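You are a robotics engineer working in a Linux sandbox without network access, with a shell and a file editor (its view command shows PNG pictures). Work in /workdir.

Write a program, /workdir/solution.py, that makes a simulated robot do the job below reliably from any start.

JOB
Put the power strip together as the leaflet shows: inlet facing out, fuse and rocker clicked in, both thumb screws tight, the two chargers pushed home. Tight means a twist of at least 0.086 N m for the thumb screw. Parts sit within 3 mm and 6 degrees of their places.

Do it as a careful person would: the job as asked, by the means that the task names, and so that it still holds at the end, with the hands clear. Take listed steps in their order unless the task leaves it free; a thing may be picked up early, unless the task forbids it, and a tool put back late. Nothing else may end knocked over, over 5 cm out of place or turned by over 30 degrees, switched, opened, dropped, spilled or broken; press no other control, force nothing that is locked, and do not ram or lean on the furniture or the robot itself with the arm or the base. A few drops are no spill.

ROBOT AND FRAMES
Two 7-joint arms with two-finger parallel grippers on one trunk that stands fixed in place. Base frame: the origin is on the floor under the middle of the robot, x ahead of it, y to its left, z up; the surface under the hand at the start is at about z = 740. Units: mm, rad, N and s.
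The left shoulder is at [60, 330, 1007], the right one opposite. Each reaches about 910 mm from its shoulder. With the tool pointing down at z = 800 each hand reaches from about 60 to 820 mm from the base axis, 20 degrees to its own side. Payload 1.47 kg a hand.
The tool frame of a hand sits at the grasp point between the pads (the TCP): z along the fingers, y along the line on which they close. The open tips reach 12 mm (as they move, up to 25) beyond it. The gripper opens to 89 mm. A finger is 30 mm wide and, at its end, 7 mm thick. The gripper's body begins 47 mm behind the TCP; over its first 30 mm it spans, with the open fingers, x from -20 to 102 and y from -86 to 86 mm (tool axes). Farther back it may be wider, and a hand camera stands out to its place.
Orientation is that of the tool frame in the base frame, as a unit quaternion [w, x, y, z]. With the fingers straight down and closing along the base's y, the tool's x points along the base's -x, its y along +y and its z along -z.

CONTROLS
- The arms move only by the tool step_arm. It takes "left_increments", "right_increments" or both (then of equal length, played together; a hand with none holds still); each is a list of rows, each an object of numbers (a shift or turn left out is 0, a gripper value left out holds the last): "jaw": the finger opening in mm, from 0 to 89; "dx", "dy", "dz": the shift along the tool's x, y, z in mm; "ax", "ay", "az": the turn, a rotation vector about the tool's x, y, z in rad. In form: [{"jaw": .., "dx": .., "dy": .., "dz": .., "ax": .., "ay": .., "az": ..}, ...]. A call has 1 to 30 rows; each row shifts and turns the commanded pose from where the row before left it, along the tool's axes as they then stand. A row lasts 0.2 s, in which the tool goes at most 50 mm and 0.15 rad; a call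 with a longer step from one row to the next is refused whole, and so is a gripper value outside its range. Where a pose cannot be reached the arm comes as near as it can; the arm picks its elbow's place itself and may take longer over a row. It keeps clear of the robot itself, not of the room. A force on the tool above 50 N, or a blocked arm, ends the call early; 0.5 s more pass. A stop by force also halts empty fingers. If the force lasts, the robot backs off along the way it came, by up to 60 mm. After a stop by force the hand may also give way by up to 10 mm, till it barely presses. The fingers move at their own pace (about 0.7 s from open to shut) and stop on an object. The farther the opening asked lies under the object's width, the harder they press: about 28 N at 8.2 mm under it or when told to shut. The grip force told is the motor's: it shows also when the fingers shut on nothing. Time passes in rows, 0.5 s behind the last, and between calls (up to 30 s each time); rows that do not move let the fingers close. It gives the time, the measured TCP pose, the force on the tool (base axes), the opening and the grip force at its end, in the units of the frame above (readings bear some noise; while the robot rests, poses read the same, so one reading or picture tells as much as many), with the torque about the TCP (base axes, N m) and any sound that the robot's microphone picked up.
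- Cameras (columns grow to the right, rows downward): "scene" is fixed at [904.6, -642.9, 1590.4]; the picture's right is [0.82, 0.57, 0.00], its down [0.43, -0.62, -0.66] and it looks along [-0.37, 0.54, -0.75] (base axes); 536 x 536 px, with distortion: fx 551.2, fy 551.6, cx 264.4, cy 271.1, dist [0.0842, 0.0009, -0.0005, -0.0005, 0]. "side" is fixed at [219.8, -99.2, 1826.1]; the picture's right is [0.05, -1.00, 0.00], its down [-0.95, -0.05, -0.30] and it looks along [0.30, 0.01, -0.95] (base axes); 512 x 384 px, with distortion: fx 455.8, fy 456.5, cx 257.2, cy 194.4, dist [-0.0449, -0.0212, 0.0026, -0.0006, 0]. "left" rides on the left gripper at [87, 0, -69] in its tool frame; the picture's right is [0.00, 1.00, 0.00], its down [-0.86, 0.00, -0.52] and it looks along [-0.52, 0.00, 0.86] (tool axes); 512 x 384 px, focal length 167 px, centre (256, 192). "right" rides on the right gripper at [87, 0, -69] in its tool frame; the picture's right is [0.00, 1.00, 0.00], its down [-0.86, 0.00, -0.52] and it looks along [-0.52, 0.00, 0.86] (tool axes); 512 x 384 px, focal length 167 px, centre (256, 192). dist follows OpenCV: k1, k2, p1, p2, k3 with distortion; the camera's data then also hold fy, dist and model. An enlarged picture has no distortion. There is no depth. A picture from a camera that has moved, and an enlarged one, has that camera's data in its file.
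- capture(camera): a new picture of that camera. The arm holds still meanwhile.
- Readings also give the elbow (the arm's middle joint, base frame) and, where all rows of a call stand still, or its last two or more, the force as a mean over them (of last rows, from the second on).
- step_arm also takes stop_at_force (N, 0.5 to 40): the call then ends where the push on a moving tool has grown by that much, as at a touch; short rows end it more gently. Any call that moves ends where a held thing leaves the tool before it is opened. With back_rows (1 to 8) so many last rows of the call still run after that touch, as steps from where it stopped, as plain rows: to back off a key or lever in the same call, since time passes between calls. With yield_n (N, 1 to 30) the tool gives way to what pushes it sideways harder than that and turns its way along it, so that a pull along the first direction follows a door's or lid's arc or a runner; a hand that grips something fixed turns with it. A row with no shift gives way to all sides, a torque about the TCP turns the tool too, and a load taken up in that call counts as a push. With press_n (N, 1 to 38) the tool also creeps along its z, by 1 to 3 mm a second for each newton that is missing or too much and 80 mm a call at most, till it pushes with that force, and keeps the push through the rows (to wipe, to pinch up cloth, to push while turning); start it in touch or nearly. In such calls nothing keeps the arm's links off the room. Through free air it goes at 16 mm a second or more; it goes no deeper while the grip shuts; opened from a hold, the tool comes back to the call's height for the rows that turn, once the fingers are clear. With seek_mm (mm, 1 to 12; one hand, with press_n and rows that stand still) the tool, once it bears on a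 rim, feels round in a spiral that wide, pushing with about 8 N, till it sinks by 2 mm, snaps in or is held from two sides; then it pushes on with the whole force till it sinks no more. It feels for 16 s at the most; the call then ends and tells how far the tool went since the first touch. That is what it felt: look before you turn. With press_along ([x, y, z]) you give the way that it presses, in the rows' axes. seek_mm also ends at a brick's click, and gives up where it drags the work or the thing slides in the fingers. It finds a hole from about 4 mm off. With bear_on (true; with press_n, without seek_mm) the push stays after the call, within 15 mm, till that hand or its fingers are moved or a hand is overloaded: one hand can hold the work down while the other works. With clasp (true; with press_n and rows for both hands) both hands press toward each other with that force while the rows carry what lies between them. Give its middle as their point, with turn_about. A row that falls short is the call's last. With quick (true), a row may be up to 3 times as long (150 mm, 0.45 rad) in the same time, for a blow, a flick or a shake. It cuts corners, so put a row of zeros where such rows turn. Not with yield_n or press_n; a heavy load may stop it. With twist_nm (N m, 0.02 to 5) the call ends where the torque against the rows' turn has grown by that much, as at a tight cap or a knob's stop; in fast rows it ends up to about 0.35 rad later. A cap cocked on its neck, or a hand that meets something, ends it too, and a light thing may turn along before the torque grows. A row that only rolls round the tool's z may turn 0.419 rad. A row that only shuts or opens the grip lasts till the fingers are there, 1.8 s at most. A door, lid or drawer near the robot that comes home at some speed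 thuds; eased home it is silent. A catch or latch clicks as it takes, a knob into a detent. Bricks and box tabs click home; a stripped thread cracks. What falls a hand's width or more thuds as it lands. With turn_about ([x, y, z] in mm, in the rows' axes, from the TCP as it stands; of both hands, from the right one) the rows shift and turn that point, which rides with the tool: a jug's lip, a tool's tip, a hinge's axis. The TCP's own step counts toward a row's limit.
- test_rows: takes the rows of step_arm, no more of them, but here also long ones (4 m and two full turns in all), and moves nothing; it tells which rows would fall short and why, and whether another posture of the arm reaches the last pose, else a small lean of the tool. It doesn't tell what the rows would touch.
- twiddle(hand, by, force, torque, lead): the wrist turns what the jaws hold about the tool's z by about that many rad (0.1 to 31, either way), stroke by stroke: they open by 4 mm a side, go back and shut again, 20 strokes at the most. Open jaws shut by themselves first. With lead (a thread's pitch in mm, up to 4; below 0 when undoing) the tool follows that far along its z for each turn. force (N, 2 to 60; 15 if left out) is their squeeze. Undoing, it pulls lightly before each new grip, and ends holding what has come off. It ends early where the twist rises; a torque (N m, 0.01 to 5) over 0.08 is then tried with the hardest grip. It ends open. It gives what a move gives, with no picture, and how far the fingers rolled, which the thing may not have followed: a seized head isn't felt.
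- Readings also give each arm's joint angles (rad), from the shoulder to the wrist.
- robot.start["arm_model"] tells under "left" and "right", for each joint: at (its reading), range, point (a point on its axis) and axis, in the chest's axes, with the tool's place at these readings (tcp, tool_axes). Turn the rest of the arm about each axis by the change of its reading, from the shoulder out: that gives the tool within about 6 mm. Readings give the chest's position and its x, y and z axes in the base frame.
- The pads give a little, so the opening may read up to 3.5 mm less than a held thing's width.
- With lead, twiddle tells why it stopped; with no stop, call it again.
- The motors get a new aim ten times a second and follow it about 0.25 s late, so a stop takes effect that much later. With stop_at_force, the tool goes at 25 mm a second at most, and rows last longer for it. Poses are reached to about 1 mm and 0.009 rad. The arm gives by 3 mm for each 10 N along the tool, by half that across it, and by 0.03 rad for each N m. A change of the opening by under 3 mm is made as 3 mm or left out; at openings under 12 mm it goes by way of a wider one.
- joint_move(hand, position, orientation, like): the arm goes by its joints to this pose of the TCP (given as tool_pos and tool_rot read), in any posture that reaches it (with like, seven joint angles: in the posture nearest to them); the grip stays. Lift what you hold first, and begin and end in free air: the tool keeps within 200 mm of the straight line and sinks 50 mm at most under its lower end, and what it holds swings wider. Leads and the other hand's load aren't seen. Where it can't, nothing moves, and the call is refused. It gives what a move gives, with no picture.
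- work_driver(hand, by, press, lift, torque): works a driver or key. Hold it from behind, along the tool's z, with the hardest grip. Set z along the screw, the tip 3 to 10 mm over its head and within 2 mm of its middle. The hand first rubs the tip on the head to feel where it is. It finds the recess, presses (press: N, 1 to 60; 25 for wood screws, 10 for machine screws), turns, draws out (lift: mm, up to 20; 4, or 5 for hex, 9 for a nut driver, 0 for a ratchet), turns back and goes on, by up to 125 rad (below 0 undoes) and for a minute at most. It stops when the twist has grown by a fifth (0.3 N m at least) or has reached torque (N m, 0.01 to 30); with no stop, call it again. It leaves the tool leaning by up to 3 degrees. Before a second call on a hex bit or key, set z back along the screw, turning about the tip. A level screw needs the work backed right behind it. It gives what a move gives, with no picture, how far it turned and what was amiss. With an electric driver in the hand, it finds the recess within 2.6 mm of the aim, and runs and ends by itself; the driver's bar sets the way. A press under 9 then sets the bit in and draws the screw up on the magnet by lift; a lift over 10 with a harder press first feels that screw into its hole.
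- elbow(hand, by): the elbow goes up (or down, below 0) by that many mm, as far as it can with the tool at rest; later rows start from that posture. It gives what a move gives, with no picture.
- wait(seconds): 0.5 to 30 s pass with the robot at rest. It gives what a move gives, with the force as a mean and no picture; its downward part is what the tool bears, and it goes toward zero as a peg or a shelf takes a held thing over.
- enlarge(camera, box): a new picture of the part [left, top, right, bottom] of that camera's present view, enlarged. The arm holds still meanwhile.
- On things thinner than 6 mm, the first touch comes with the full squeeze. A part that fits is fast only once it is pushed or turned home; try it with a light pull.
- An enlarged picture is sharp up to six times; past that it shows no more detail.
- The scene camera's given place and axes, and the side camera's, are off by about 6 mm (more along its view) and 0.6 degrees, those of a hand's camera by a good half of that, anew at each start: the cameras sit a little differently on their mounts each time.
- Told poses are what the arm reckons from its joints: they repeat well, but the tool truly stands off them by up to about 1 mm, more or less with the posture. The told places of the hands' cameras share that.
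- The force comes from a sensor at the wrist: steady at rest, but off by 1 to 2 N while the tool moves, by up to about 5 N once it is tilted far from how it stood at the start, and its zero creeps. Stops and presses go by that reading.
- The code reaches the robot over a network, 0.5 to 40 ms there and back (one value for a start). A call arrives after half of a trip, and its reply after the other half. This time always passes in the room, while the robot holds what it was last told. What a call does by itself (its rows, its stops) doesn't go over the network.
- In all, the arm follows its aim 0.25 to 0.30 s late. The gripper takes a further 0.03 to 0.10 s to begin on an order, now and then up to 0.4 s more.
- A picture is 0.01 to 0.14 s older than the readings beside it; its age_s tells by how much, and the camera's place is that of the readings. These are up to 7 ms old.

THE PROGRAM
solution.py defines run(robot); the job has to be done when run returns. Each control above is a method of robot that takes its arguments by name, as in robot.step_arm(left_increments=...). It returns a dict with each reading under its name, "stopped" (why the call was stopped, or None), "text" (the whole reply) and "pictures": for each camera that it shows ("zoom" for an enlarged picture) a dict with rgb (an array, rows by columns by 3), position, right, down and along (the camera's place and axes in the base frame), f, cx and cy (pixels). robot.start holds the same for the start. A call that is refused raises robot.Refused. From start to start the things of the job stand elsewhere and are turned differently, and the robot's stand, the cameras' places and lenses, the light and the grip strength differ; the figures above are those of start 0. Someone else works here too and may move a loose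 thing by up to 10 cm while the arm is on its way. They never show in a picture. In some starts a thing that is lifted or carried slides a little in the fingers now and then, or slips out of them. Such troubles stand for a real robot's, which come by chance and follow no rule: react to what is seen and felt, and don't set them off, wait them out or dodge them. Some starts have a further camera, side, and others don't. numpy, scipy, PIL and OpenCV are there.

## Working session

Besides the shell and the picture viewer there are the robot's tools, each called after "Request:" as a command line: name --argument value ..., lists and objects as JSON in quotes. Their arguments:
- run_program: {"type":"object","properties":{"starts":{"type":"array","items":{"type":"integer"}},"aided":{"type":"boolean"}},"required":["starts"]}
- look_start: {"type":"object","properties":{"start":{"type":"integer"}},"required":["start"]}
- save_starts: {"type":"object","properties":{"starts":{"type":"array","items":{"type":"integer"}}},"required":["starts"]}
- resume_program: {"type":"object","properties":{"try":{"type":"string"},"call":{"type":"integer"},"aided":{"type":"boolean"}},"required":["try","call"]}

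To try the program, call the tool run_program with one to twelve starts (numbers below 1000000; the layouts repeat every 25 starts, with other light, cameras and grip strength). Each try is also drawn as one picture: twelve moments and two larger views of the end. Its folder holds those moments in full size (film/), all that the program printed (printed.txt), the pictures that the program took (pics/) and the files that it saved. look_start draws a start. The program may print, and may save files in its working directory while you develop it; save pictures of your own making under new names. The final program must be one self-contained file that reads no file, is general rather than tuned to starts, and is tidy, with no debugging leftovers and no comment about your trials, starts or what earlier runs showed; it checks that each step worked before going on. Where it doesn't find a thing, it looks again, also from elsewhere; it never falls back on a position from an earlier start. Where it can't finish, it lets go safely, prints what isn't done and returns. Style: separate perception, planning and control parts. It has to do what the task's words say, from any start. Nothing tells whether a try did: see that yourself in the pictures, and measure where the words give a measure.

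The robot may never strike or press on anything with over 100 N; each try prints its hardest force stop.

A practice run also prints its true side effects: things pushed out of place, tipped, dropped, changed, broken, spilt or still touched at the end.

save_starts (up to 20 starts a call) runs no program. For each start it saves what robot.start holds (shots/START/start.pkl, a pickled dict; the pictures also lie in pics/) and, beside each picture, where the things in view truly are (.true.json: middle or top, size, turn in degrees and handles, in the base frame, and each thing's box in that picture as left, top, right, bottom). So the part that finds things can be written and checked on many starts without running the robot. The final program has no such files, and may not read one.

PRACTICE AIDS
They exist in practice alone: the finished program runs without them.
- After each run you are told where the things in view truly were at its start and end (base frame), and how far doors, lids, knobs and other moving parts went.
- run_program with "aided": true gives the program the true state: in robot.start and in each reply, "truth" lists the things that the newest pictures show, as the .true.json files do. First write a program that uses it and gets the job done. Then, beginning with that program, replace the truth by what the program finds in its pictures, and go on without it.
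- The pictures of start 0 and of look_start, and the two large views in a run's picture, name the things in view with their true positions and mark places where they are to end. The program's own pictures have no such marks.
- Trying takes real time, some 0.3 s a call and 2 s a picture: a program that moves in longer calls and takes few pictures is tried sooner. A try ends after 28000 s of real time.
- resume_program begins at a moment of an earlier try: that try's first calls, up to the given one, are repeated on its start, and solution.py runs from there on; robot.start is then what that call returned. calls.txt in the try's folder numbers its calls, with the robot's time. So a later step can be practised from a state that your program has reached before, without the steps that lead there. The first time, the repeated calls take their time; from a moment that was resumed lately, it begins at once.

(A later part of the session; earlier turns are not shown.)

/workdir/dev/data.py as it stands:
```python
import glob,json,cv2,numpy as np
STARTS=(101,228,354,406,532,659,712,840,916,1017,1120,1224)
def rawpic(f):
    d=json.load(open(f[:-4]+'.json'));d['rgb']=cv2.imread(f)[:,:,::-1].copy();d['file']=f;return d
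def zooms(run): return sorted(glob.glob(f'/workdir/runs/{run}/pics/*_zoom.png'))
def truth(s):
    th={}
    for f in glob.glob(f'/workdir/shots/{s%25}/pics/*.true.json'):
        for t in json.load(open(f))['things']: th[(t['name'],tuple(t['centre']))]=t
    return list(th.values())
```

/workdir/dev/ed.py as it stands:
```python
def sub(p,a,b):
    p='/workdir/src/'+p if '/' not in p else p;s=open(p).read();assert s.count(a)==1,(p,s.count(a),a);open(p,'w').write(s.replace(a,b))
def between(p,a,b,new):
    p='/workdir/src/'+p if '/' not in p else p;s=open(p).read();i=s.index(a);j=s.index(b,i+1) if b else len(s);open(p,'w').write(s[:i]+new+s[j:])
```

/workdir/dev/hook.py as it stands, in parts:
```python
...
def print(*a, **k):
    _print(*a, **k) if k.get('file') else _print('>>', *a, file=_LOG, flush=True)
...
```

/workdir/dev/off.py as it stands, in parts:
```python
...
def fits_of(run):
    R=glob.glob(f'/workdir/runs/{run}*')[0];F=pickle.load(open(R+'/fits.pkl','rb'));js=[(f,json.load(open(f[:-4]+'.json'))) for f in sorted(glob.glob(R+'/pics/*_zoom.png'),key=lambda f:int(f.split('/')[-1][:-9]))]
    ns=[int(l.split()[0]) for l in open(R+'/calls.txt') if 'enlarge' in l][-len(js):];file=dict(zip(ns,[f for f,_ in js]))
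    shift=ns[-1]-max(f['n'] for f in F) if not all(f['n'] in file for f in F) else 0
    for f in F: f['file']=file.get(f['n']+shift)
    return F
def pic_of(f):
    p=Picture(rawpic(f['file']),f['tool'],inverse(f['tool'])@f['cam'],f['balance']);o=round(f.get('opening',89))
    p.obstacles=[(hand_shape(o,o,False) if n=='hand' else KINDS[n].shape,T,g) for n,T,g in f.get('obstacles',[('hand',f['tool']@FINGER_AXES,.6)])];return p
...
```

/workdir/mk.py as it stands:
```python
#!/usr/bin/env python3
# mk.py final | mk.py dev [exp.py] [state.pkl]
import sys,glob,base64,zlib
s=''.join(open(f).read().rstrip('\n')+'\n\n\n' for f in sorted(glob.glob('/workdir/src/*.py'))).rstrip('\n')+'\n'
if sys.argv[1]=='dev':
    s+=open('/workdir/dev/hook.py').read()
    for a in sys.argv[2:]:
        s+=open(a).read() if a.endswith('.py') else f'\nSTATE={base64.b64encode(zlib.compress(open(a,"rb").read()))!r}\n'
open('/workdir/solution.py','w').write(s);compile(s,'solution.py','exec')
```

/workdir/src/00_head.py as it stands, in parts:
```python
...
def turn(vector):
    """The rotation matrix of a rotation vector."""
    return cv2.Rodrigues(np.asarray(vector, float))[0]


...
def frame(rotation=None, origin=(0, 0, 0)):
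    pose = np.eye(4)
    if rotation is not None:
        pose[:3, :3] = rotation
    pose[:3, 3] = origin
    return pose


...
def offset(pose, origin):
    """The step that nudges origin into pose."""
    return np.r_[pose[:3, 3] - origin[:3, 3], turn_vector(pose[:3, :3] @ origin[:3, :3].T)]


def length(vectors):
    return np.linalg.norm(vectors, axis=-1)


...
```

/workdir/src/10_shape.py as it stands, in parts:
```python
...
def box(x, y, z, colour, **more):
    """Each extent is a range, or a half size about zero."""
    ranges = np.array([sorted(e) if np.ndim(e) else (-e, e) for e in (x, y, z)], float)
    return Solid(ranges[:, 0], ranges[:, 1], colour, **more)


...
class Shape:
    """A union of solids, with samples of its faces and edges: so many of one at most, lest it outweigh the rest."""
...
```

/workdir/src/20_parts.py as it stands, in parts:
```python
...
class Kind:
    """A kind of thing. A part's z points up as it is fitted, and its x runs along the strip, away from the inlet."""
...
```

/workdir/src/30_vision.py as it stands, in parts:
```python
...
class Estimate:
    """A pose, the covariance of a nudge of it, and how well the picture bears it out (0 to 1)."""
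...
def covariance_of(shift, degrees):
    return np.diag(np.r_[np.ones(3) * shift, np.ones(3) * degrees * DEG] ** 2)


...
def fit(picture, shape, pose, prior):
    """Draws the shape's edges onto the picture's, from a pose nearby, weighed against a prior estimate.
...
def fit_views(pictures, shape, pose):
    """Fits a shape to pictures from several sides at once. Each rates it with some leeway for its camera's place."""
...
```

View /workdir/v/a.png

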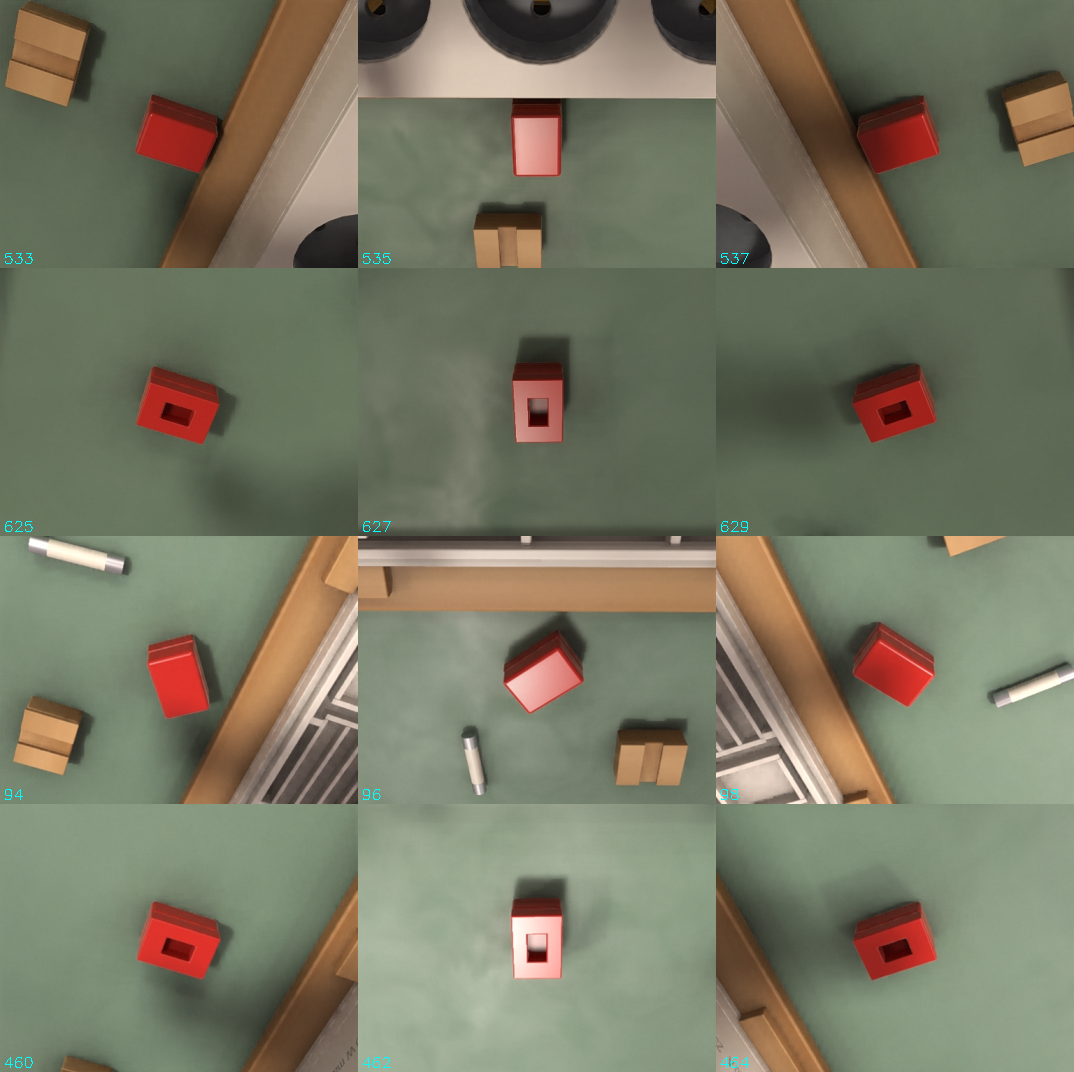

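```bash
cd /workdir && cat src/10_shape.py | sed -n 1,175p
```

```text
# ======================================================================================================================
# Models
# ======================================================================================================================

@dataclass
class Solid:
    """A box or an upright cylinder. A hollow one is cut out of the solid that it lies in."""
    low: np.ndarray
    high: np.ndarray
    colour: str
    round: bool = False
    hollow: bool = False
    bevel: float = 0.0


def box(x, y, z, colour, **more):
    """Each extent is a range, or a half size about zero."""
    ranges = np.array([sorted(e) if np.ndim(e) else (-e, e) for e in (x, y, z)], float)
    return Solid(ranges[:, 0], ranges[:, 1], colour, **more)


def rod(x, y, radius, z, colour, **more):
    return box(around(x, radius), around(y, radius), z, colour, round=True, **more)


def around(middle, half):
    return middle - half, middle + half


def mirrored(axis, *solids):
    """The solids and their mirror images along an axis."""
    return [*solids, *(replace(s, low=np.where(axis, -s.high, s.low), high=np.where(axis, -s.low, s.high))
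                       for s in solids)]


def corners_of(extent):
    return np.array(list(itertools.product(*zip(extent.low, extent.high))))


class Shape:
    """A union of solids, with samples of its faces and edges: so many of one at most, lest it outweigh the rest."""

    def __init__(self, solids, spacing=1.5, printed_outline=(), most_samples=np.inf):
        self.solids, self.spacing, self.most_samples = solids, spacing, most_samples
        self.printed_outline = np.array(printed_outline)
        low = np.array([s.low + 0.45 * s.bevel for s in solids])
        high = np.array([s.high - 0.45 * s.bevel for s in solids])
        self.middles, self.halves = np.float32((low + high) / 2), np.float32((high - low) / 2)
        self.round = np.array([s.round for s in solids])
        self.signs = np.array([-1 if s.hollow else 1 for s in solids], np.float32)
        self.low, self.high = np.min([s.low for s in solids], 0), np.max([s.high for s in solids], 0)
        self.corners = corners_of(self)
        self.radius = length(self.corners).max()

    @cached_property
    def edges(self):
        """Rows of a point, a tangent, the normals of the two faces there and the radius that joins them."""
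        rows = []
        for solid in self.solids:
            middle, half = (solid.low + solid.high) / 2, (solid.high - solid.low) / 2
            radius = half[0] if solid.round else solid.bevel
            for i, j, k in ((2, 0, 1),) if solid.round else ((0, 1, 2), (1, 2, 0), (2, 0, 1)):
                for a, b in itertools.product((1, -1), repeat=2) if not (solid.hollow and radius) else ():
                    tangent, first, second = np.eye(3)[[i, j, k]] * [[1], [a], [b]]
                    corner = middle + first * (half[j] - radius) + second * (half[k] - radius)
                    spacing = max(self.spacing, 2 * half[i] / self.most_samples)
                    rows += [np.r_[corner + s * tangent, tangent, first, second, radius, radius + solid.bevel]
                             for s in spread(solid.bevel - half[i], half[i] - solid.bevel, spacing)]
            for angle in spread(0, 2 * np.pi, min(self.spacing / half[0], 0.5)) if solid.round else ():
                out = np.array([np.cos(angle), np.sin(angle), 0])
                rows += [np.r_[middle + (half - 0.35 * solid.bevel) * (out + cap), np.cross(Z, out), out, cap, 0,
                               solid.bevel] for cap in (Z, -Z)]
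        rows = np.array(rows)
        quarters = np.array([self.colour_at(rows[:, :3] + 0.07 * (a * rows[:, 6:9] + b * rows[:, 9:12]))
                             for a, b in itertools.product((1, -1), repeat=2)])
        filled = (quarters != "").sum(0)
        two_colours = np.array([len(set(colours) - {""}) > 1 for colours in quarters.T])
        rows = list(rows[(rows[:, 13] > 0) | (filled == 1) | (two_colours & (filled < 4)), :13])
        for start, end in zip(self.printed_outline, np.roll(self.printed_outline, -1, 0)):
            rows += [np.r_[start + s * unit(end - start), unit(end - start), Z, Z, 0]
                     for s in spread(0, length(end - start), self.spacing)]
        return np.array(rows)

    @cached_property
    def faces(self):
        """Points of the surface, with their normals and colours."""
        rows, spacing = [], 2 * self.spacing
        for solid in self.solids:
            middle, half = (solid.low + solid.high) / 2, (solid.high - solid.low) / 2
            sign, inner = -1 if solid.hollow else 1, half - solid.bevel
            for i, side in itertools.product((2,) if solid.round else range(3), (1, -1)):
                steps = [[side * half[k]] if k == i else spread(-inner[k], inner[k], spacing) for k in range(3)]
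                rows += [(*(middle + p), *(sign * side * np.eye(3)[i]), solid.bevel)
                         for p in itertools.product(*steps) if not solid.round or length(p[:2]) < 0.9 * half[0]]
            for angle in spread(0, 2 * np.pi, min(spacing / half[0], 0.8)) if solid.round else ():
                out = np.array([np.cos(angle), np.sin(angle), 0])
                rows += [(*(middle + half * out + z * Z), *(sign * out), solid.bevel)
                         for z in spread(-inner[2], inner[2], spacing)]
        points, normals, bevel = np.split(np.array(rows), (3, 6), axis=1)
        colours = self.colour_at(points - (0.05 + 0.45 * bevel) * normals)
        bare = (colours != "") & (self.colour_at(points + 0.05 * normals) == "")
        return points[bare], normals[bare], np.where(self.printed(points), "print", colours)[bare]

    @cached_property
    def points(self):
        edges = self.edges[:, :3] + self.edges[:, 12:] * unit(self.edges[:, 6:9] + self.edges[:, 9:12])
        return np.vstack([edges, self.faces[0]])

    def printed(self, points):
        """Whether each point lies on the mark that is printed on the top, or on its outline."""
        if not len(self.printed_outline):
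            return np.zeros(len(points), bool)
        outline = np.float32(self.printed_outline[:, :2])
        return np.array([z > self.high[2] - 0.1 and cv2.pointPolygonTest(outline, (x, y), True) > -0.1
                         for x, y, z in points], bool)

    def colour_at(self, points):
        """The colour of the material at each point, "" in the air."""
        scaled = np.abs(points[:, None] - self.middles) / self.halves
        inside = (scaled.max(2) < 1) & (~self.round | (length(scaled[..., :2]) < 1))
        names = np.array([s.colour for s in self.solids])
        return np.where(inside @ self.signs > 0, names[(inside & (self.signs > 0)).argmax(1)], "")

    def gap_to(self, points, most):
        """The least distance, if under most, from the points to the shape with its hollows filled."""
        points = np.float32(points[((points > self.low - most) & (points < self.high + most)).all(1)])
        x, y, z = (np.abs(points[:, i] - self.middles[:, i, None]) for i in range(3))
        x[self.round], y[self.round] = np.hypot(x[self.round], y[self.round]), 0
        squares = sum(np.maximum(away - self.halves[:, i, None], 0) ** 2 for i, away in enumerate((x, y, z)))
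        return float(np.sqrt(squares.min(initial=most ** 2)))

    def hides(self, points, eye, grown):
        """Whether material, grown by so much, lies between each point and the eye."""
        halves = np.maximum(self.halves + np.minimum(grown * self.signs, grown)[:, None], 0.01).T[..., None]
        start = np.float32(eye - self.middles).T[..., None] / halves
        way = np.float32(points - eye).T[:, None] / halves + 1e-9
        enter, leave = (-np.sign(way) - start) / way, (np.sign(way) - start) / way
        enter, leave = np.maximum(enter.max(0), 0), np.minimum(leave.min(0), 1)
        start, way = start[:2, self.round], way[:2, self.round]
        nearest = -(start * way).sum(0) / (way ** 2).sum(0)
        half_chord = np.sqrt(np.maximum(1 - ((start + nearest * way) ** 2).sum(0), 0) / (way ** 2).sum(0))
        enter[self.round] = np.maximum(enter[self.round], nearest - half_chord)
        leave[self.round] = np.minimum(leave[self.round], nearest + half_chord)
        return self.signs @ np.maximum(leave - enter, 0) * length(points - eye) > 0.1

    def edges_facing(self, eye):
        """Points and tangents of the sharp edges, and of the outlines of the rounded ones."""
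        points, tangents, first, second, radius = np.split(self.edges, (3, 6, 9, 12), axis=1)
        sight = eye - points - dot(eye - points, tangents)[:, None] * tangents
        sine = np.minimum(radius / length(sight)[:, None], 1)
        rows = [np.hstack([points, tangents])[radius[:, 0] == 0]]
        for side in (1, -1):
            out = radius * (side * np.sqrt(1 - sine ** 2) * unit(np.cross(tangents, sight)) + sine * unit(sight))
            rows.append(np.hstack([points + out, tangents])[(dot(out, first) > 0) & (dot(out, second) > 0)])
        return np.split(np.vstack(rows), 2, axis=1)
```

```bash
cd /workdir && sed -n 1,300p src/30_vision.py; ls dev
```

```text
# ======================================================================================================================
# Perception
# ======================================================================================================================

EDGE_DIRECTIONS = 8
TABLE_RGB = np.array([92, 115, 92], np.float32)
COLOURS = {
    "table": lambda r, b, light: (np.hypot(r + 0.21, b + 0.21) < 0.1) & (light > -1.2),
    "wood": lambda r, b, light: within(r, 0.08, 0.43) & within(b, -0.72, -0.28),
    "copper": lambda r, b, light: (r > 0.41) & within(r + b, -0.3, 0.15),
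    "yellow": lambda r, b, light: (r > -0.12) & (r + b < -0.48) & (b < -0.55),
    "red": lambda r, b, light: r + b > 0.17,
    "blue": lambda r, b, light: (b - r > 0.25) & (b > 0.05),
    "green": lambda r, b, light: (r < -0.38) & (b < -0.26),
    "grey": lambda r, b, light: within(r + b, -0.26, 0.03) & within(r - b, -0.17, -0.012) & (light > -1.3),
    "white": lambda r, b, light: within(r + b, -0.26, 0.05) & within(r - b, 0.06, 0.26) & (light > -0.45),
    "black": lambda r, b, light: within(r + b, -0.27, 0.1) & within(r - b, -0.02, 0.18) & (light < -0.2),
    "steel": lambda r, b, light: within(r + b, -0.3, 0.08) & within(r - b, -0.04, 0.2) & (light > -0.8),
    "print": lambda r, b, light: (r + b > -0.26) & (light > 0),
}
GLARE = 248


@dataclass
class Estimate:
    """A pose, the covariance of a nudge of it, and how well the picture bears it out (0 to 1)."""
    pose: np.ndarray
    covariance: np.ndarray
    edges: float = 0.0
    colour: float = 0.0
    seen: float = 0.0

    @property
    def score(self):
        return self.edges * (0.25 + 0.75 * self.colour)

    @property
    def plausible(self):
        """Whether it will do for a thing that is expected there; glare and shade may take much of its colour."""
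        return self.score > 0.3 or (self.edges > 0.55 and self.colour > 0.15)


def covariance_of(shift, degrees):
    return np.diag(np.r_[np.ones(3) * shift, np.ones(3) * degrees * DEG] ** 2)


class Picture:
    """A hand camera's picture, its geometry, and the edges and colours in it."""

    def __init__(self, raw, tool, camera_in_tool, balance):
        self.rgb, self.balance = np.ascontiguousarray(raw["rgb"]), balance
        self.size = np.array(self.rgb.shape[1::-1])
        self.focal, self.centre = raw["f"], np.array([raw["cx"], raw["cy"]]) - 0.5
        self.tool, self.pose = tool, tool @ camera_in_tool
        self.eye = self.pose[:3, 3]
        self.smooth = cv2.GaussianBlur(self.rgb.astype(np.float32), (0, 0), 0.8)
        self.obstacles = []
        self._masks = {}

    def project(self, points):
        local = (points - self.eye) @ self.pose[:3, :3]
        return self.centre + self.focal * local[..., :2] / np.maximum(local[..., 2:], 1)

    def on_level(self, pixels, height):
        """Where the pixels' rays reach a height."""
        slopes = (np.asarray(pixels) - self.centre) / self.focal
        rays = slopes @ self.pose[:3, :2].T + self.pose[:3, 2]
        return self.eye + rays * (height - self.eye[2]) / np.minimum(rays[..., 2:], -0.01)

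    def scale_at(self, point):
        """Pixels per mm."""
        return self.focal / max((point - self.eye) @ self.pose[:3, 2], 1)

    def contains(self, pixels, margin=3):
        return ((pixels >= margin) & (pixels < self.size - 1 - margin)).all(-1)

    def hidden(self, points, obstacles):
        """Whether each point lies behind one of these shapes, each given with its pose and a margin."""
        hidden = np.zeros(len(points), bool)
        for shape, pose, grown in obstacles:
            hidden |= shape.hides(carry(inverse(pose), points), carry(inverse(pose), self.eye), grown)
        return hidden

    def shows(self, points):
        return self.contains(self.project(points)) & ~self.hidden(points, self.obstacles)

    def slopes(self, points, normals, pivot):
        """How the points' pixels move along their normals with a nudge about the pivot."""
        moves = np.concatenate([np.broadcast_to(np.eye(3), (len(points), 3, 3)),
                                np.cross(np.eye(3), (points - pivot)[:, None])], 1)
        return dot(self.project(points[:, None] + 1e-4 * moves) - self.project(points)[:, None], normals[:, None]) * 1e4

    def outline(self, shape, pose, most):
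        """A shape's visible edge points, their pixels and normals, and the share of its edges that they are."""
        points, tangents = shape.edges_facing(carry(inverse(pose), self.eye))
        ahead, points = carry(pose, points + tangents), carry(pose, points)
        pixels = self.project(points)
        along, inside = self.project(ahead) - pixels, self.contains(pixels)
        index = np.flatnonzero(inside & (length(np.cross(ahead - points, unit(points - self.eye))) > 0.3))
        index = index[some_of(len(index), most)]
        bare = index[~self.hidden(points[index], [(shape, pose, -0.01)])]
        index = bare[self.shows(points[bare])]
        return (points[index], pixels[index], unit(along[index])[:, ::-1] * [1, -1],
                inside.mean() * len(index) / max(len(bare), 1))

    def surface(self, shape, pose, most):
        points, normals, colours = shape.faces
        facing = dot(normals, unit(carry(inverse(pose), self.eye) - points)) > 0.35
        points = carry(pose, points)
        index = np.flatnonzero(facing & self.contains(self.project(points)))
        index = index[some_of(len(index), most)]
        index = index[~self.hidden(points[index], [(shape, pose, -0.01), *self.obstacles])]
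        return points[index], colours[index]

    def silhouette(self, solids, pose, grown):
        mask = np.zeros(self.rgb.shape[:2], np.uint8)
        for solid in solids:
            corners = corners_of(replace(solid, low=solid.low - grown, high=solid.high + grown))
            cv2.fillConvexPoly(mask, cv2.convexHull(np.int32(np.rint(self.project(carry(pose, corners))))), 1)
        return mask > 0

    def edges_across(self, pixels, normals, reach):
        """Places and strengths (0 to 1) of the edges met along each normal, to a fraction of a pixel."""
        steps = np.arange(-reach - 2, reach + 3)
        grid = pixels[:, None] + steps[:, None] * normals[:, None]
        beside = (normals[:, ::-1] * [1, -1])[:, None]
        profile = sum(cv2.remap(self.smooth, (grid + k * beside).astype(np.float32), None, cv2.INTER_LINEAR,
                                borderMode=cv2.BORDER_REPLICATE) for k in (-2, 0, 2)) / 3
        slope = length(profile[:, 2:] - profile[:, :-2]) / 2
        before, at, after = slope[:, :-2], slope[:, 1:-1], slope[:, 2:]
        peak = (at >= before) & (at > after)
        places = steps[2:-2] + peak * 0.5 * (before - after) / np.minimum(before - 2 * at + after, -1e-6)
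        return places, peak * at ** 2 / (at ** 2 + 40)

    @cached_property
    def edge_distances(self):
        """For each direction, every pixel's distance to the nearest edge of about that direction."""
        levels = cv2.GaussianBlur(np.sqrt(self.smooth + 8) * 40, (0, 0), 0.7)
        dx, dy = cv2.Sobel(levels, cv2.CV_32F, 1, 0), cv2.Sobel(levels, cv2.CV_32F, 0, 1)
        low = 30 + 1.5 * np.median(np.hypot(dx[::4, ::4], dy[::4, ::4]))
        rows, columns = np.nonzero(cv2.Canny(dx.astype(np.int16), dy.astype(np.int16), low, 1.5 * low, L2gradient=True))
        doubled = np.angle(((dx[rows, columns] + 1j * dy[rows, columns]) ** 2).sum(1))
        distances = np.empty((EDGE_DIRECTIONS, *self.rgb.shape[:2]), np.float32)
        for k in range(EDGE_DIRECTIONS):
            alike = np.cos(doubled - 2 * np.pi * k / EDGE_DIRECTIONS) > 0.68
            blank = np.ones(self.rgb.shape[:2], np.uint8)
            blank[rows[alike], columns[alike]] = 0
            distances[k] = np.minimum(cv2.distanceTransform(blank, cv2.DIST_L2, 3), 99)
        return distances

    def _indices(self, pixels):
        whole = np.clip(np.rint(pixels), 0, self.size - 1).astype(np.int32)
        return whole[..., 1], whole[..., 0]

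    def edge_support(self, pixels, normals, tolerance):
        """The share of the points (second last axis) that lie on edges of their own direction."""
        directions = np.rint(heading(normals.T) / np.pi * EDGE_DIRECTIONS).astype(int) % EDGE_DIRECTIONS
        distances = self.edge_distances[(directions, *self._indices(pixels))]
        return np.clip(1.5 - distances / tolerance, 0, 1).mean(-1)

    def colour_support(self, pixels, colours):
        """The share of the points (second last axis) that have their colour; small patches count for more."""
        rows, columns = self._indices(pixels)
        names, counts = np.unique(colours, return_counts=True)
        shares = [self.mask(name)[rows[..., colours == name], columns[..., colours == name]].mean(-1) for name in names]
        return np.average(shares, axis=0, weights=np.sqrt(counts))

    @cached_property
    def tints(self):
        """Logs of red over green, of blue over green and of the brightness over the table's."""
        red, green, blue = cv2.split(np.log(cv2.blur(self.smooth, (3, 3)) * self.balance + 6))
        return red - green, blue - green, np.maximum(np.maximum(red, green), blue) - np.log(TABLE_RGB[1] + 6)

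    def mask(self, colour):
        if colour not in self._masks:
            self._masks[colour] = COLOURS[colour](*self.tints)
            if colour == "white":
                self._masks[colour] |= (self.smooth.max(2) > GLARE) & (self.smooth.min(2) > 0.9 * GLARE)
        return self._masks[colour]


def rater(picture, shape, pose, axes, most=220):
    """A function that rates shifts of a pose along the axes by how they suit the picture, within a tolerance in mm."""
    edges, _, normals, seen = picture.outline(shape, pose, most)
    faces, colours = picture.surface(shape, pose, most // 3)
    if len(edges) < 8 or not len(faces):
        return lambda shifts, tolerance: np.zeros(len(shifts))
    points, scale = np.vstack([edges, faces]), picture.scale_at(edges.mean(0))
    pixels = picture.project(points).astype(np.float32)
    flows = np.array([picture.project(points + axis) - pixels for axis in axes], np.float32)

    def rate(shifts, tolerance):
        moved = pixels + np.tensordot(shifts.astype(np.float32), flows, 1)
        return (picture.edge_support(moved[:, :len(edges)], normals, max(2.5, tolerance * scale))
                * (0.25 + picture.colour_support(moved[:, len(edges):], colours)) * seen ** 0.25)

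    return rate


def grid(pitch, *spans):
    """Shifts in steps of a pitch, each way along each axis as far as its span."""
    steps = [pitch * np.arange(-np.ceil(span / pitch), np.ceil(span / pitch) + 1) for span in spans]
    return np.stack(np.meshgrid(*steps), -1).reshape(-1, len(spans))


def search(picture, shape, poses, radius, plane=(X, Y), keep=3):
    """Slides each pose within a plane to where it suits the picture best, and gives the best few."""
    found = []
    for pose in poses:
        rate, scale, span, best = rater(picture, shape, pose, plane), picture.scale_at(pose[:3, 3]), radius, np.zeros(2)
        while True:
            pitch = max(span / 5, 1.5 / scale)
            shifts = best + grid(pitch, span, span)
            scores = rate(shifts, 0.7 * pitch)
            best, span = shifts[scores.argmax()], pitch
            if pitch * scale < 2:
                break
        found.append((scores.max(), shifted(pose, best @ plane)))
    return [pose for score, pose in sorted(found, key=lambda item: -item[0])[:keep] if score]


def step_to_edges(places, strengths, slopes, reach, pose, prior):
    """The nudge that brings edge points, which move with it by these slopes, onto edges near them, and its weight."""
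    prior_weight = np.linalg.inv(prior.covariance)
    pull, step = prior_weight @ offset(prior.pose, pose), np.zeros(6)
    for blur in np.geomspace(0.5 * reach, 0.3 * reach, 4):
        odds = strengths * np.exp(-0.5 * ((places - (slopes @ step)[:, None]) / blur) ** 2)
        total = odds.sum(1) + 1e-9
        weighted = slopes.T * (total / (total + 0.3) * min(1.5, 120 / len(slopes)))
        weight = weighted @ slopes + prior_weight
        step = np.linalg.solve(weight, weighted @ (dot(odds, places) / total) + pull)
    return step, weight


def fit(picture, shape, pose, prior):
    """Draws the shape's edges onto the picture's, from a pose nearby, weighed against a prior estimate.

    A printed mark alone tells which way a thing faces: the fit is poor if that is amiss, and unsure if it is hidden."""
    for reach in (6, 4, 3, 2):
        points, pixels, normals, seen = picture.outline(shape, pose, 900)
        if len(points) < 8:
            return Estimate(prior.pose, prior.covariance)
        slopes = picture.slopes(points, normals, pose[:3, 3])
        step, weight = step_to_edges(*picture.edges_across(pixels, normals, reach), slopes, reach, pose, prior)
        printed, pose = shape.printed(carry(inverse(pose), points)), nudged(pose, step)
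    pixels = pixels + normals * (slopes @ step)[:, None]
    edges = picture.edge_support(pixels, normals, 1.6)
    if printed.sum() > 8:
        edges = min(edges, 1.5 * picture.edge_support(pixels[printed], normals[printed], 2.5) - 0.25)
    elif len(shape.printed_outline):
        edges *= 0.7
    faces, colours = picture.surface(shape, pose, 300)
    return Estimate(pose, np.linalg.inv(weight), edges,
                    picture.colour_support(picture.project(faces), colours) if len(faces) else 0.0, seen)


def best_fit(picture, shape, poses, radius, covariance, plane=(X, Y), keep=3):
    """The best of the fits that begin within a radius of these poses."""
    fits = [fit(picture, shape, pose, Estimate(pose, covariance))
            for pose in search(picture, shape, poses, radius, plane, keep)]
    return max(fits, key=lambda estimate: estimate.score, default=Estimate(poses[0], covariance))


def plainest(margin, *estimates):
    """The best of some fits, given from the most expected to the least: each has to beat the one before by a margin."""
    return estimates[np.argmax([estimate.edges - margin * rank for rank, estimate in enumerate(estimates)])]


def search_views(pictures, shape, poses, keep):
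    """Shifts each pose to where it suits pictures from several sides best, and gives the best few."""
    found = []
    for pose in poses:
        rates, best = [rater(picture, shape, pose, np.eye(3), 120) for picture in pictures], np.zeros(3)
        for pitch, spans in ((6, (12, 12, 24)), (2, (4, 4, 4))):
            shifts = best + grid(pitch, *spans)
            scores = sum(rate(shifts, 0.7 * pitch) for rate in rates)
            best = shifts[scores.argmax()]
        found.append((scores.max(), shifted(pose, best)))
    return [pose for _, pose in sorted(found, key=lambda item: -item[0])[:keep]]


def fit_views(pictures, shape, pose):
    """Fits a shape to pictures from several sides at once. Each rates it with some leeway for its camera's place."""
    for reach in (12, 10, 8, 6, 6, 4, 4, 3):
        terms = [(*picture.edges_across(pixels, normals, reach), picture.slopes(points, normals, pose[:3, 3]))
                 for picture in pictures for points, pixels, normals, _ in [picture.outline(shape, pose, 250)]
                 if len(points)]
        if terms:
            prior = Estimate(pose, covariance_of(3, 5))
            pose = nudged(pose, step_to_edges(*map(np.vstack, zip(*terms)), reach, pose, prior)[0])
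    prior = Estimate(pose, covariance_of(0.1, 0.1))
    marks = np.array([(e.edges, e.colour, e.seen) for e in (fit(picture, shape, pose, prior) for picture in pictures)])
    return Estimate(pose, prior.covariance, *np.average(marks, axis=0, weights=marks[:, 2] + 0.1))


class Camera:
    """A hand's camera. It learns its place on the hand from pictures of the fingers."""

    def __init__(self, robot, arm):
        self.robot, self.arm = robot, arm
cov.py
cv.sh
data.py
ed.py
fit0.py
highs.py
hook.py
lift.py
m2.py
m_base.py
m_finger.py
m_fix.py
m_joint.py
m_parts.py
m_parts2.py
mini.py
mock.py
off.py
pic.py
replay.py
sm.sh
stats.py
t_faces.py
t_fallen.py
t_follow.py
t_held2.py
t_insp.py
t_kind.py
t_leaf.py
t_plan.py
t_scan.py
t_study.py
tri.py
```

```bash
cd /workdir && cat dev/t_study.py; echo ------; cat dev/t_follow.py; echo -----; sed -n 100,125p src/20_parts.py; for d in runs/*; do n=$(ls $d/pics 2>/dev/null | wc -l); [ $n -gt 10 ] && echo -n "$(basename $d) "; done
```

```text
exec(open('/workdir/dev/off.py').read())
def go(run,ns,tr,K=None):
    F={f['n']:f for f in fits_of(run) if f['n'] in ns};P=[pic_of(F[n]) for n in ns];K=KINDS[F[ns[0]]['kind']];t=time.time()
    S=search_views(P,K.shape,attitudes(K,F[ns[0]]['pose']),30);t1=time.time()-t
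    E=[fit_views(P,K.shape,s) for s in S];o=np.argsort([-e.score for e in E])
    print(run,ns,'true',tr,f'{t1:.0f}+{time.time()-t-t1:.0f}s');last=None;k=0
    for i in o:
        e=E[i]
        if last is None or length(offset(nearest_twin(K,e.pose,last),last)*[1,1,1,20,20,20])>6: print('  ',i,e.pose[:3,3],round(heading(e.pose[:3,0])/DEG),round(np.arccos(e.pose[2,2])/DEG),f'e{e.edges:.2f} c{e.colour:.2f} seen{e.seen:.2f}');k+=1
        last=E[o[0]].pose
        if k==2: break
if __name__=='__main__':
  if sys.argv[1]=='a':
    go('024*1443',[214,235,268],'569 -121 762 91 67');go('024*1443',[248,317,299],'same');go('024*1436',[196,307,318],'675 48 746 81 115');go('024*1436',[309,338,382],'same')
  else: go('024*1440',[852,858,861],'682 -92 808 167 5');go('024*1440',[306,528,827],'627 64 763 -160 100')
------
# offline re-test of follow fits: t_follow.py RUN [calls]
exec(open('/workdir/dev/off.py').read())
run=sys.argv[1];R=glob.glob(f'/workdir/runs/{run}*')[0];st=pickle.load(open(R+'/state_0.pkl','rb'));sc=Scene();sc.things=[Thing(KINDS[n],p,s) for n,p,s,d in st['things']]
for f in fits_of(run):
    if f['who']=='follow' and (len(sys.argv)<3 or str(f['n']) in sys.argv[2:]):
        t=time.time();e=sc.refit(pic_of(f),KINDS[f['kind']],f['start']);d=offset(e.pose,f['pose'])
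        if len(sys.argv)>2 or length(d[:3])>1 or length(d[3:])>2*DEG: print(f['n'],f['kind'],f"{f['edges']:.2f}>{e.edges:.2f}",d[:3],d[3:]/DEG,e.pose[:3,3],f'{time.time()-t:.1f}s')
-----
             (Z, Y, -Y, -Z), 1,
             (*pinches(16, 29, 16.5, y=0.1), *pinches(around(-7, 5), 4, (14, 16.5), x=2 * MAKESHIFT),
              *pinches(16, (26, 29), 16.5, y=MAKESHIFT, z=MAKESHIFT),
              *pinches(16, (-29, -26), 16.5, y=MAKESHIFT, z=MAKESHIFT)),
             unsteady=tuple(unit(side + up * Z) for side in (Y, -Y) for up in (-0.18, 1.2)), most_cant=1)
ROCKER = Kind("rocker", Shape([box(8.84, 12.84, (-8, -1.7), "red"), box(8.62, 12.62, (-1.7, 7.65), "red")]), "red",
              (Z, X, Y, -Z), 2, pinches(9, 13, 8, x=0, y=0.1))
SCREW = Kind("thumb screw", Shape([rod(0, 0, 8.89, (0.96, 11.04), "black"), rod(0, 0, 7.92, (0, 12), "black"),
                                   rod(0, 0, 1.9, (-12.2, 0), "steel", bevel=0.9)], 1), "black",
             (X, -Z), ROUND, (*pinches(1.5, 9, (1, 11), y=0.1), *pinches(1.5, 1.5, 12, z=0.1),
                              *pinches(0.5, 1.9, (-11, 0), y=MAKESHIFT)))
GREEN_CHARGER, YELLOW_CHARGER = charger("green"), charger("yellow")

WIDEST = 89
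FINGER_AXES = frame(np.array([X, Z, -Y]).T)
CAMERA_IN_TOOL = frame(turn(-31.13 * DEG * Y) @ turn(90 * DEG * Z), (87, 0, -69))


def fingertip(opening):
    """How far the tips reach past the TCP: the fingers swing on links."""
    return np.sqrt(55 ** 2 - (opening / 2 - 9.035) ** 2) - 30.04


def plate(half, end, radius, z):
    """A layer of a finger, with its two rounded corners."""
    return [box(half, (end - 39, end - radius), z, "black"), box(half - radius, (end - radius, end), z, "black"),
031_start1532 031_start1536 032_start1550 032_start1553 032_start1557 032_start1558 032_start1559 032_start1563 032_start1565 032_start1572 033_start1550 033_start1557 033_start1558 033_start1572 034_start1550 034_start1557 034_start1558 034_start1572 035_start1550 035_start1551 035_start1552 035_start1553 035_start1554 035_start1555 036_start1583 036_start1585 036_start1587 036_start1588 036_start1589 036_start1590 036_start1591 036_start1592 036_start1593 036_start1594 036_start1595 036_start1596 
```

```bash
cd /workdir && cat > /tmp/t.py <<'EOF'
exec(open('/workdir/dev/off.py').read())
base=[box(8.84, 12.84, (-8, -1.7), "red"), box(8.62, 12.62, (-1.7, 7.65), "red")]
V={'old':Shape(base),'hole':Shape(base+[box(3.7,5.7,(-8,-1.7),"",hollow=True)]),
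 'hole,bevel':Shape([base[0],box(9,13,(-2,8),"red",bevel=1.2),box(3.7,5.7,(-8,-1.7),"",hollow=True)])}
cases=[('036*1583',[533,535,537],'up'),('036*1583',[625,627,629],'down'),('036*1589',[94,96,98],'up'),('036*1589',[460,462,464],'down')]
for R in sorted(glob.glob('/workdir/runs/03[2-6]*')):
    try: F=fits_of(R.split('/')[-1])
    except Exception as e: continue
    ns=[f['n'] for f in F if f['who']=='study' and f['kind']=='rocker']
    if ns and '1583' not in R and '1589' not in R: cases+=[(R.split('/')[-1],ns[:3],'?')]
for run,ns,tr in cases:
    F={f['n']:f for f in fits_of(run) if f['n'] in ns};P=[pic_of(F[n]) for n in ns];p=F[ns[0]]['pose']
    if p[2,2]<0: p=p@frame(turn(np.pi*X))
    out=[]
    for k,sh in V.items():
        a,b=fit_views(P,sh,p),fit_views(P,sh,p@frame(turn(np.pi*X)))
        out.append(f'{k}: up e{a.edges:.2f} s{a.score:.2f} down e{b.edges:.2f} s{b.score:.2f}')
    print(run,tr,' | '.join(out))
EOF
OMP_NUM_THREADS=1 python3 /tmp/t.py
```

```text
036*1583 up old: up e0.84 s0.75 down e0.83 s0.77 | hole: up e0.84 s0.75 down e0.67 s0.62 | hole,bevel: up e0.87 s0.76 down e0.64 s0.59
036*1583 down old: up e0.76 s0.73 down e0.84 s0.82 | hole: up e0.75 s0.73 down e0.83 s0.80 | hole,bevel: up e0.72 s0.70 down e0.84 s0.83
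036*1589 up old: up e0.58 s0.53 down e0.48 s0.42 | hole: up e0.57 s0.53 down e0.40 s0.36 | hole,bevel: up e0.61 s0.55 down e0.38 s0.34
036*1589 down old: up e0.77 s0.66 down e0.84 s0.74 | hole: up e0.77 s0.66 down e0.84 s0.73 | hole,bevel: up e0.66 s0.58 down e0.85 s0.74
032_start1553 ? old: up e0.84 s0.78 down e0.70 s0.67 | hole: up e0.84 s0.78 down e0.60 s0.57 | hole,bevel: up e0.86 s0.80 down e0.57 s0.54
032_start1563 ? old: up e0.85 s0.73 down e0.73 s0.64 | hole: up e0.85 s0.73 down e0.62 s0.53 | hole,bevel: up e0.87 s0.70 down e0.59 s0.52
033_start1572 ? old: up e0.86 s0.77 down e0.73 s0.66 | hole: up e0.86 s0.76 down e0.62 s0.54 | hole,bevel: up e0.89 s0.76 down e0.59 s0.53
034_start1550 ? old: up e0.47 s0.23 down e0.39 s0.19 | hole: up e0.46 s0.23 down e0.33 s0.16 | hole,bevel: up e0.45 s0.22 down e0.31 s0.15
034_start1558 ? old: up e0.49 s0.37 down e0.52 s0.41 | hole: up e0.48 s0.35 down e0.50 s0.38 | hole,bevel: up e0.52 s0.39 down e0.55 s0.41
036_start1588 ? old: up e0.85 s0.75 down e0.70 s0.61 | hole: up e0.85 s0.74 down e0.59 s0.50 | hole,bevel: up e0.91 s0.81 down e0.58 s0.50
036_start1593 ? old: up e0.61 s0.55 down e0.48 s0.45 | hole: up e0.60 s0.54 down e0.41 s0.38 | hole,bevel: up e0.65 s0.59 down e0.38 s0.35
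```

```bash
cd /workdir && cat > /tmp/t.py <<'EOF'
exec(open('/workdir/dev/off.py').read())
base=[box(8.84, 12.84, (-8, -1.7), "red"), box(8.62, 12.62, (-1.7, 7.65), "red")]
hole=box(3.7,5.7,(-8,-1.7),"",hollow=True)
V={'hole':Shape(base+[hole]),
 'bev1.2':Shape([base[0],box(9,13,(-2,8),"red",bevel=1.2),hole]),
 'bev1.5':Shape([box(9,13,(-8,-2),"red"),box(9,13,(-2,8),"red",bevel=1.5),hole])}
import collections
S=collections.defaultdict(list)
for R in sorted(glob.glob('/workdir/runs/03[26]*')):
    try: F=fits_of(R.split('/')[-1])
    except Exception as e: continue
    if '1583' in R or '1589' in R: continue
    for f in F:
        if f['kind']=='rocker' and f.get('file'):
            p=pic_of(f);row=[]
            for k,sh in V.items():
                e=fit(p,sh,f['pose'],Estimate(f['pose'],covariance_of(0.5,0.5)))
                row+=[e.edges,e.colour,length(offset(e.pose,f['pose'])[:3])]
            S[f['who']].append(row)
for k,v in S.items(): v=np.array(v);print(k,len(v),'mean',v.mean(0),'min',v.min(0))
EOF
OMP_NUM_THREADS=1 python3 /tmp/t.py
```

```text
rescan 60 mean [0.83 0.95 0.18 0.85 0.94 0.33 0.83 0.94 0.36] min [0.43 0.33 0.01 0.37 0.33 0.05 0.35 0.28 0.1 ]
follow 38 mean [0.79 0.99 0.36 0.89 1.   0.52 0.86 1.   0.63] min [0.6  0.94 0.06 0.71 0.96 0.09 0.73 0.96 0.09]
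held 47 mean [0.9  0.94 0.16 0.92 0.93 0.2  0.92 0.92 0.44] min [0.85 0.66 0.   0.79 0.58 0.02 0.79 0.57 0.11]
study 18 mean [0.84 0.88 0.62 0.86 0.87 0.67 0.86 0.87 0.8 ] min [0.5  0.41 0.22 0.48 0.33 0.39 0.53 0.37 0.39]
tight 11 mean [0.81 0.96 0.25 0.89 0.96 0.62 0.88 0.95 0.66] min [0.68 0.63 0.03 0.74 0.54 0.21 0.75 0.5  0.29]
inspect 14 mean [0.83 0.88 0.72 0.9  0.89 1.08 0.86 0.89 0.72] min [0.74 0.71 0.1  0.81 0.71 0.23 0.74 0.71 0.21]
```

```bash
cd /workdir && for d in runs/0*; do [ -f $d/solution.py ] && echo "$(basename $d | cut -c1-3) $(grep -h '^ROCKER' $d/solution.py | cut -c1-150)"; done | uniq | awk '{k=$0; sub(/^[0-9]+ /,"",k); if(k!=p) print; p=k}'; cat src/45_gauge.py | sed -n 20,140p
```

```text
008 ROCKER = Kind("rocker", Shape([box(9, 13, 8, "red", bevel=1.1)]), "red", (Z,), 2, pinches(9, 13, 8, "xy"))
012 ROCKER = Kind("rocker", Shape([box(8.84, 12.84, (-8, -1.7), "red"), box(8.62, 12.62, (-1.7, 7.65), "red")]), "red",
def nearest_twin(kind, pose, like):
    return max(pose @ kind.twins, key=lambda twin: (twin[:3, :3] * like[:3, :3]).sum())


def expected_pose(scene, seat):
    return scene.of_kind(BASE)[0].pose @ seat.pose


def misfit_of(scene, thing, seat):
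    home = expected_pose(scene, seat)
    twin = nearest_twin(thing.kind, home, thing.pose)
    shift, angles = np.split(offset(thing.pose, twin), 2)
    along, across, high = shift @ turn(heading(home[:3, 0]) * Z)
    return Misfit(seat, along, across, high + abs(thing.pose[2, 0] - twin[2, 0]) * thing.kind.shape.high[0],
                  length(np.cross(angles, home[:3, 2]) if thing.kind.symmetry == ROUND else angles))


def locate_seat(scene, camera, seat, held=None, margin=60):
    """Measures where a seat is, by the base around it or, once that is on, by the cover, which hides its own seat."""
    base = scene.of_kind(BASE)[0]
    if seat is COVER_SEAT:
        return base.pose @ seat.pose
    guide = next((thing for thing in scene.things if thing.seat is COVER_SEAT), base)
    on_base = np.eye(4) if guide is base else COVER_SEAT.pose
    picture = scene.close_up(camera, carry(base.pose @ seat.pose, seat.kind.shape.corners), margin,
                             [guide, held and held.thing])
    if held:
        picture.obstacles.append((held.thing.kind.shape, picture.tool @ held.pose, 1.0))
    level = resting(BASE, turn(heading(base.pose[:3, 0]) * Z), base.position, TABLE) @ on_base
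    shape, doubt = guide.kind.shape, covariance_of((1.5, 1.5, 0.4), (0.1, 0.1, 0.25))
    estimate = plainest(0.03, fit(picture, shape, level, Estimate(level, doubt)),
                        best_fit(picture, shape, [level], 3, doubt))
    if estimate.edges > 0.4:
        base.pose = estimate.pose @ inverse(on_base)
        for thing in scene.things:
            thing.pose = base.pose @ thing.seat.pose if thing.seated else thing.pose
    return base.pose @ seat.pose


def fit_in_seat(picture, seat, home, last_pose):
    """Fits a part as down in its seat, if maybe tipped over, as standing straight but higher, and as lying anyhow."""
    shape, raised = seat.kind.shape, [shifted(home, up * Z) for up in np.arange(0, seat.standoff + 8, 2)]
    down = best_fit(picture, shape, [home], 1, covariance_of((0.7, 0.7, 0.1), (0.1, 0.1, 2)))
    if seat.kind in (BAR, RAIL):
        tipped = [swung(raised[1], way * roll * DEG * home[:3, 0], carry(raised[1], (shape.low[2] + 1.5) * Z))
                  for way in (1, -1) for roll in (30, 50, 70, 90)]
        down = plainest(0.03, down, best_fit(picture, shape, tipped, 2, covariance_of(0.7, 2.5), keep=4))
    return plainest(0.06, down, best_fit(picture, shape, raised, 0.3, covariance_of((0.3, 0.3, 1), (0.1, 0.1, 2))),
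                    best_fit(picture, shape, [*raised, last_pose], 1.5, covariance_of(0.7, 2.5), keep=4))


def inspect_seat(scene, camera, thing, seat):
    """Measures how a part lies in its seat. Gives None if it isn't made out there."""
    if not camera.faces(thing.position):
        return None
    home = locate_seat(scene, camera, seat, margin=18 if seat.finish == "clip" else 60)
    picture = scene.close_up(camera, carry(home, seat.kind.shape.corners), 14, [thing])
    estimate = fit_in_seat(picture, seat, nearest_twin(seat.kind, home, thing.pose), thing.pose)
    if not estimate.plausible or estimate.seen < 0.25:
        return None
    thing.pose, thing.score = estimate.pose, estimate.score
    return misfit_of(scene, thing, seat)


def fit_held(picture, shape, pose):
    """Fits a part between the fingers: as it is thought to sit, or slid and turned, a large part by more."""
    def turned(angles, sag=0):
        return [shifted(swung(pose, way * angle * DEG * axes[:, 1], tips), sag * down)
                for angle in angles for way in (1, -1) if angle or way > 0]

    axes, tips = picture.tool[:3, :3], carry(picture.tool, 18 * Z)
    down, both = axes[2, 1] * axes[:, 1] - Z, np.kron(np.eye(2), axes)
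    firm, loose = (both @ covariance_of(*doubts) @ both.T
                   for doubts in (((0.6, 0.5, 0.2), (0.5, 0.15, 0.7)), ((1, 0.5, 1), (1, 2, 0.7))))
    slides = [turned((0, 2, 5, 10, 16, 24))]
    if shape.radius > 30:
        slides.append(turned((0, 5, 10, 16, 24), 15) + turned(range(32, 90, 8)))
    return plainest(0.06, best_fit(picture, shape, [pose], 1.5, firm, axes.T[:2]),
                    *(best_fit(picture, shape, poses, 8, loose, axes.T[::2]) for poses in slides))


def measure_held(scene, camera, held):
    """Measures how a part sits between the fingers. Tells whether it is there, as far as it can show at all."""
    kind = held.thing.kind
    picture = scene.close_up(camera, carry(camera.arm.pose @ held.pose, kind.shape.corners), 8, [held.thing])
    estimate = fit_held(picture, kind.shape, picture.tool @ held.pose)
    hidden = picture.hidden(carry(picture.tool @ held.pose, kind.shape.points[::5]), picture.obstacles).mean() > 0.55
    seen = estimate.edges > (0.8 if hidden else 0.45) and estimate.colour > 0.15
    if seen:
        before, held.pose = held.pose, inverse(picture.tool) @ estimate.pose
        if kind.symmetry == ROUND:
            held.pose[:3, :3] = turn(aligning(before[:3, 2], held.pose[:3, 2])) @ before[:3, :3]
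    return seen or hidden
```

```bash
cd /workdir && cat > /tmp/e.py <<'EOF'
exec(open('/workdir/dev/ed.py').read())
sub('20_parts.py','''ROCKER = Kind("rocker", Shape([box(8.84, 12.84, (-8, -1.7), "red"), box(8.62, 12.62, (-1.7, 7.65), "red")]), "red",
''','''ROCKER = Kind("rocker", Shape([box(8.84, 12.84, (-8, -1.7), "red"), box(8.62, 12.62, (-1.7, 7.65), "red"),
                               box(3.7, 5.7, (-8, -1.7), "", hollow=True)]), "red",
''')
EOF
python3 /tmp/e.py; cat exp/letgo.py; ls exp
```

```text
# practice only: lets go of parts over the base, to exercise the recovery
WHICH, LAST, CHANCE = tuple(range(4, 16)), 15, 0.3
import zlib
class Done(Exception): pass
_ins = Handler.insert; _seen = set()
def _ins2(s, seat, twin):
    i = [a is seat for a in SEATS].index(True)
    if i in WHICH and i not in _seen and (_seen.add(i) or RNG.random() < CHANCE):
        a = s.arm; d = RNG.uniform(-1, 1, 3) * (20, 25, 10 * DEG)
        with suppress(Trouble): a.move(swung(shifted(a.aim, (d[0], d[1], 0)), d[2] * Z, a.aim[:3, 3]))
        log('LETGO', i, d); a.set_jaw(a.opening + 14); a.set_jaw(0)
        raise Trouble('let go on purpose')
    return _ins(s, seat, twin)
Handler.insert = _ins2
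_os = Assembler.open_seats
Assembler.open_seats = lambda s: [a for a in _os(s) if any(a is b for b in SEATS[:LAST + 1])]
def main(robot):
    global RNG
    RNG = np.random.default_rng(zlib.crc32(robot.start['pictures']['left']['rgb'].tobytes())); _run(robot)
ch.py
e1.py
e2.py
e3.py
e4.py
e5.py
e6.py
grip_push.py
jm.py
letgo.py
res.py
tumble.py
tw.py
```

```bash
cd /workdir && sed -i 's/^WHICH, LAST, CHANCE = .*/WHICH, LAST, CHANCE = (6, 7, 8, 11), 11, 0.65/' exp/letgo.py && ./mk.py dev exp/letgo.py
```

```text
(no output)
```

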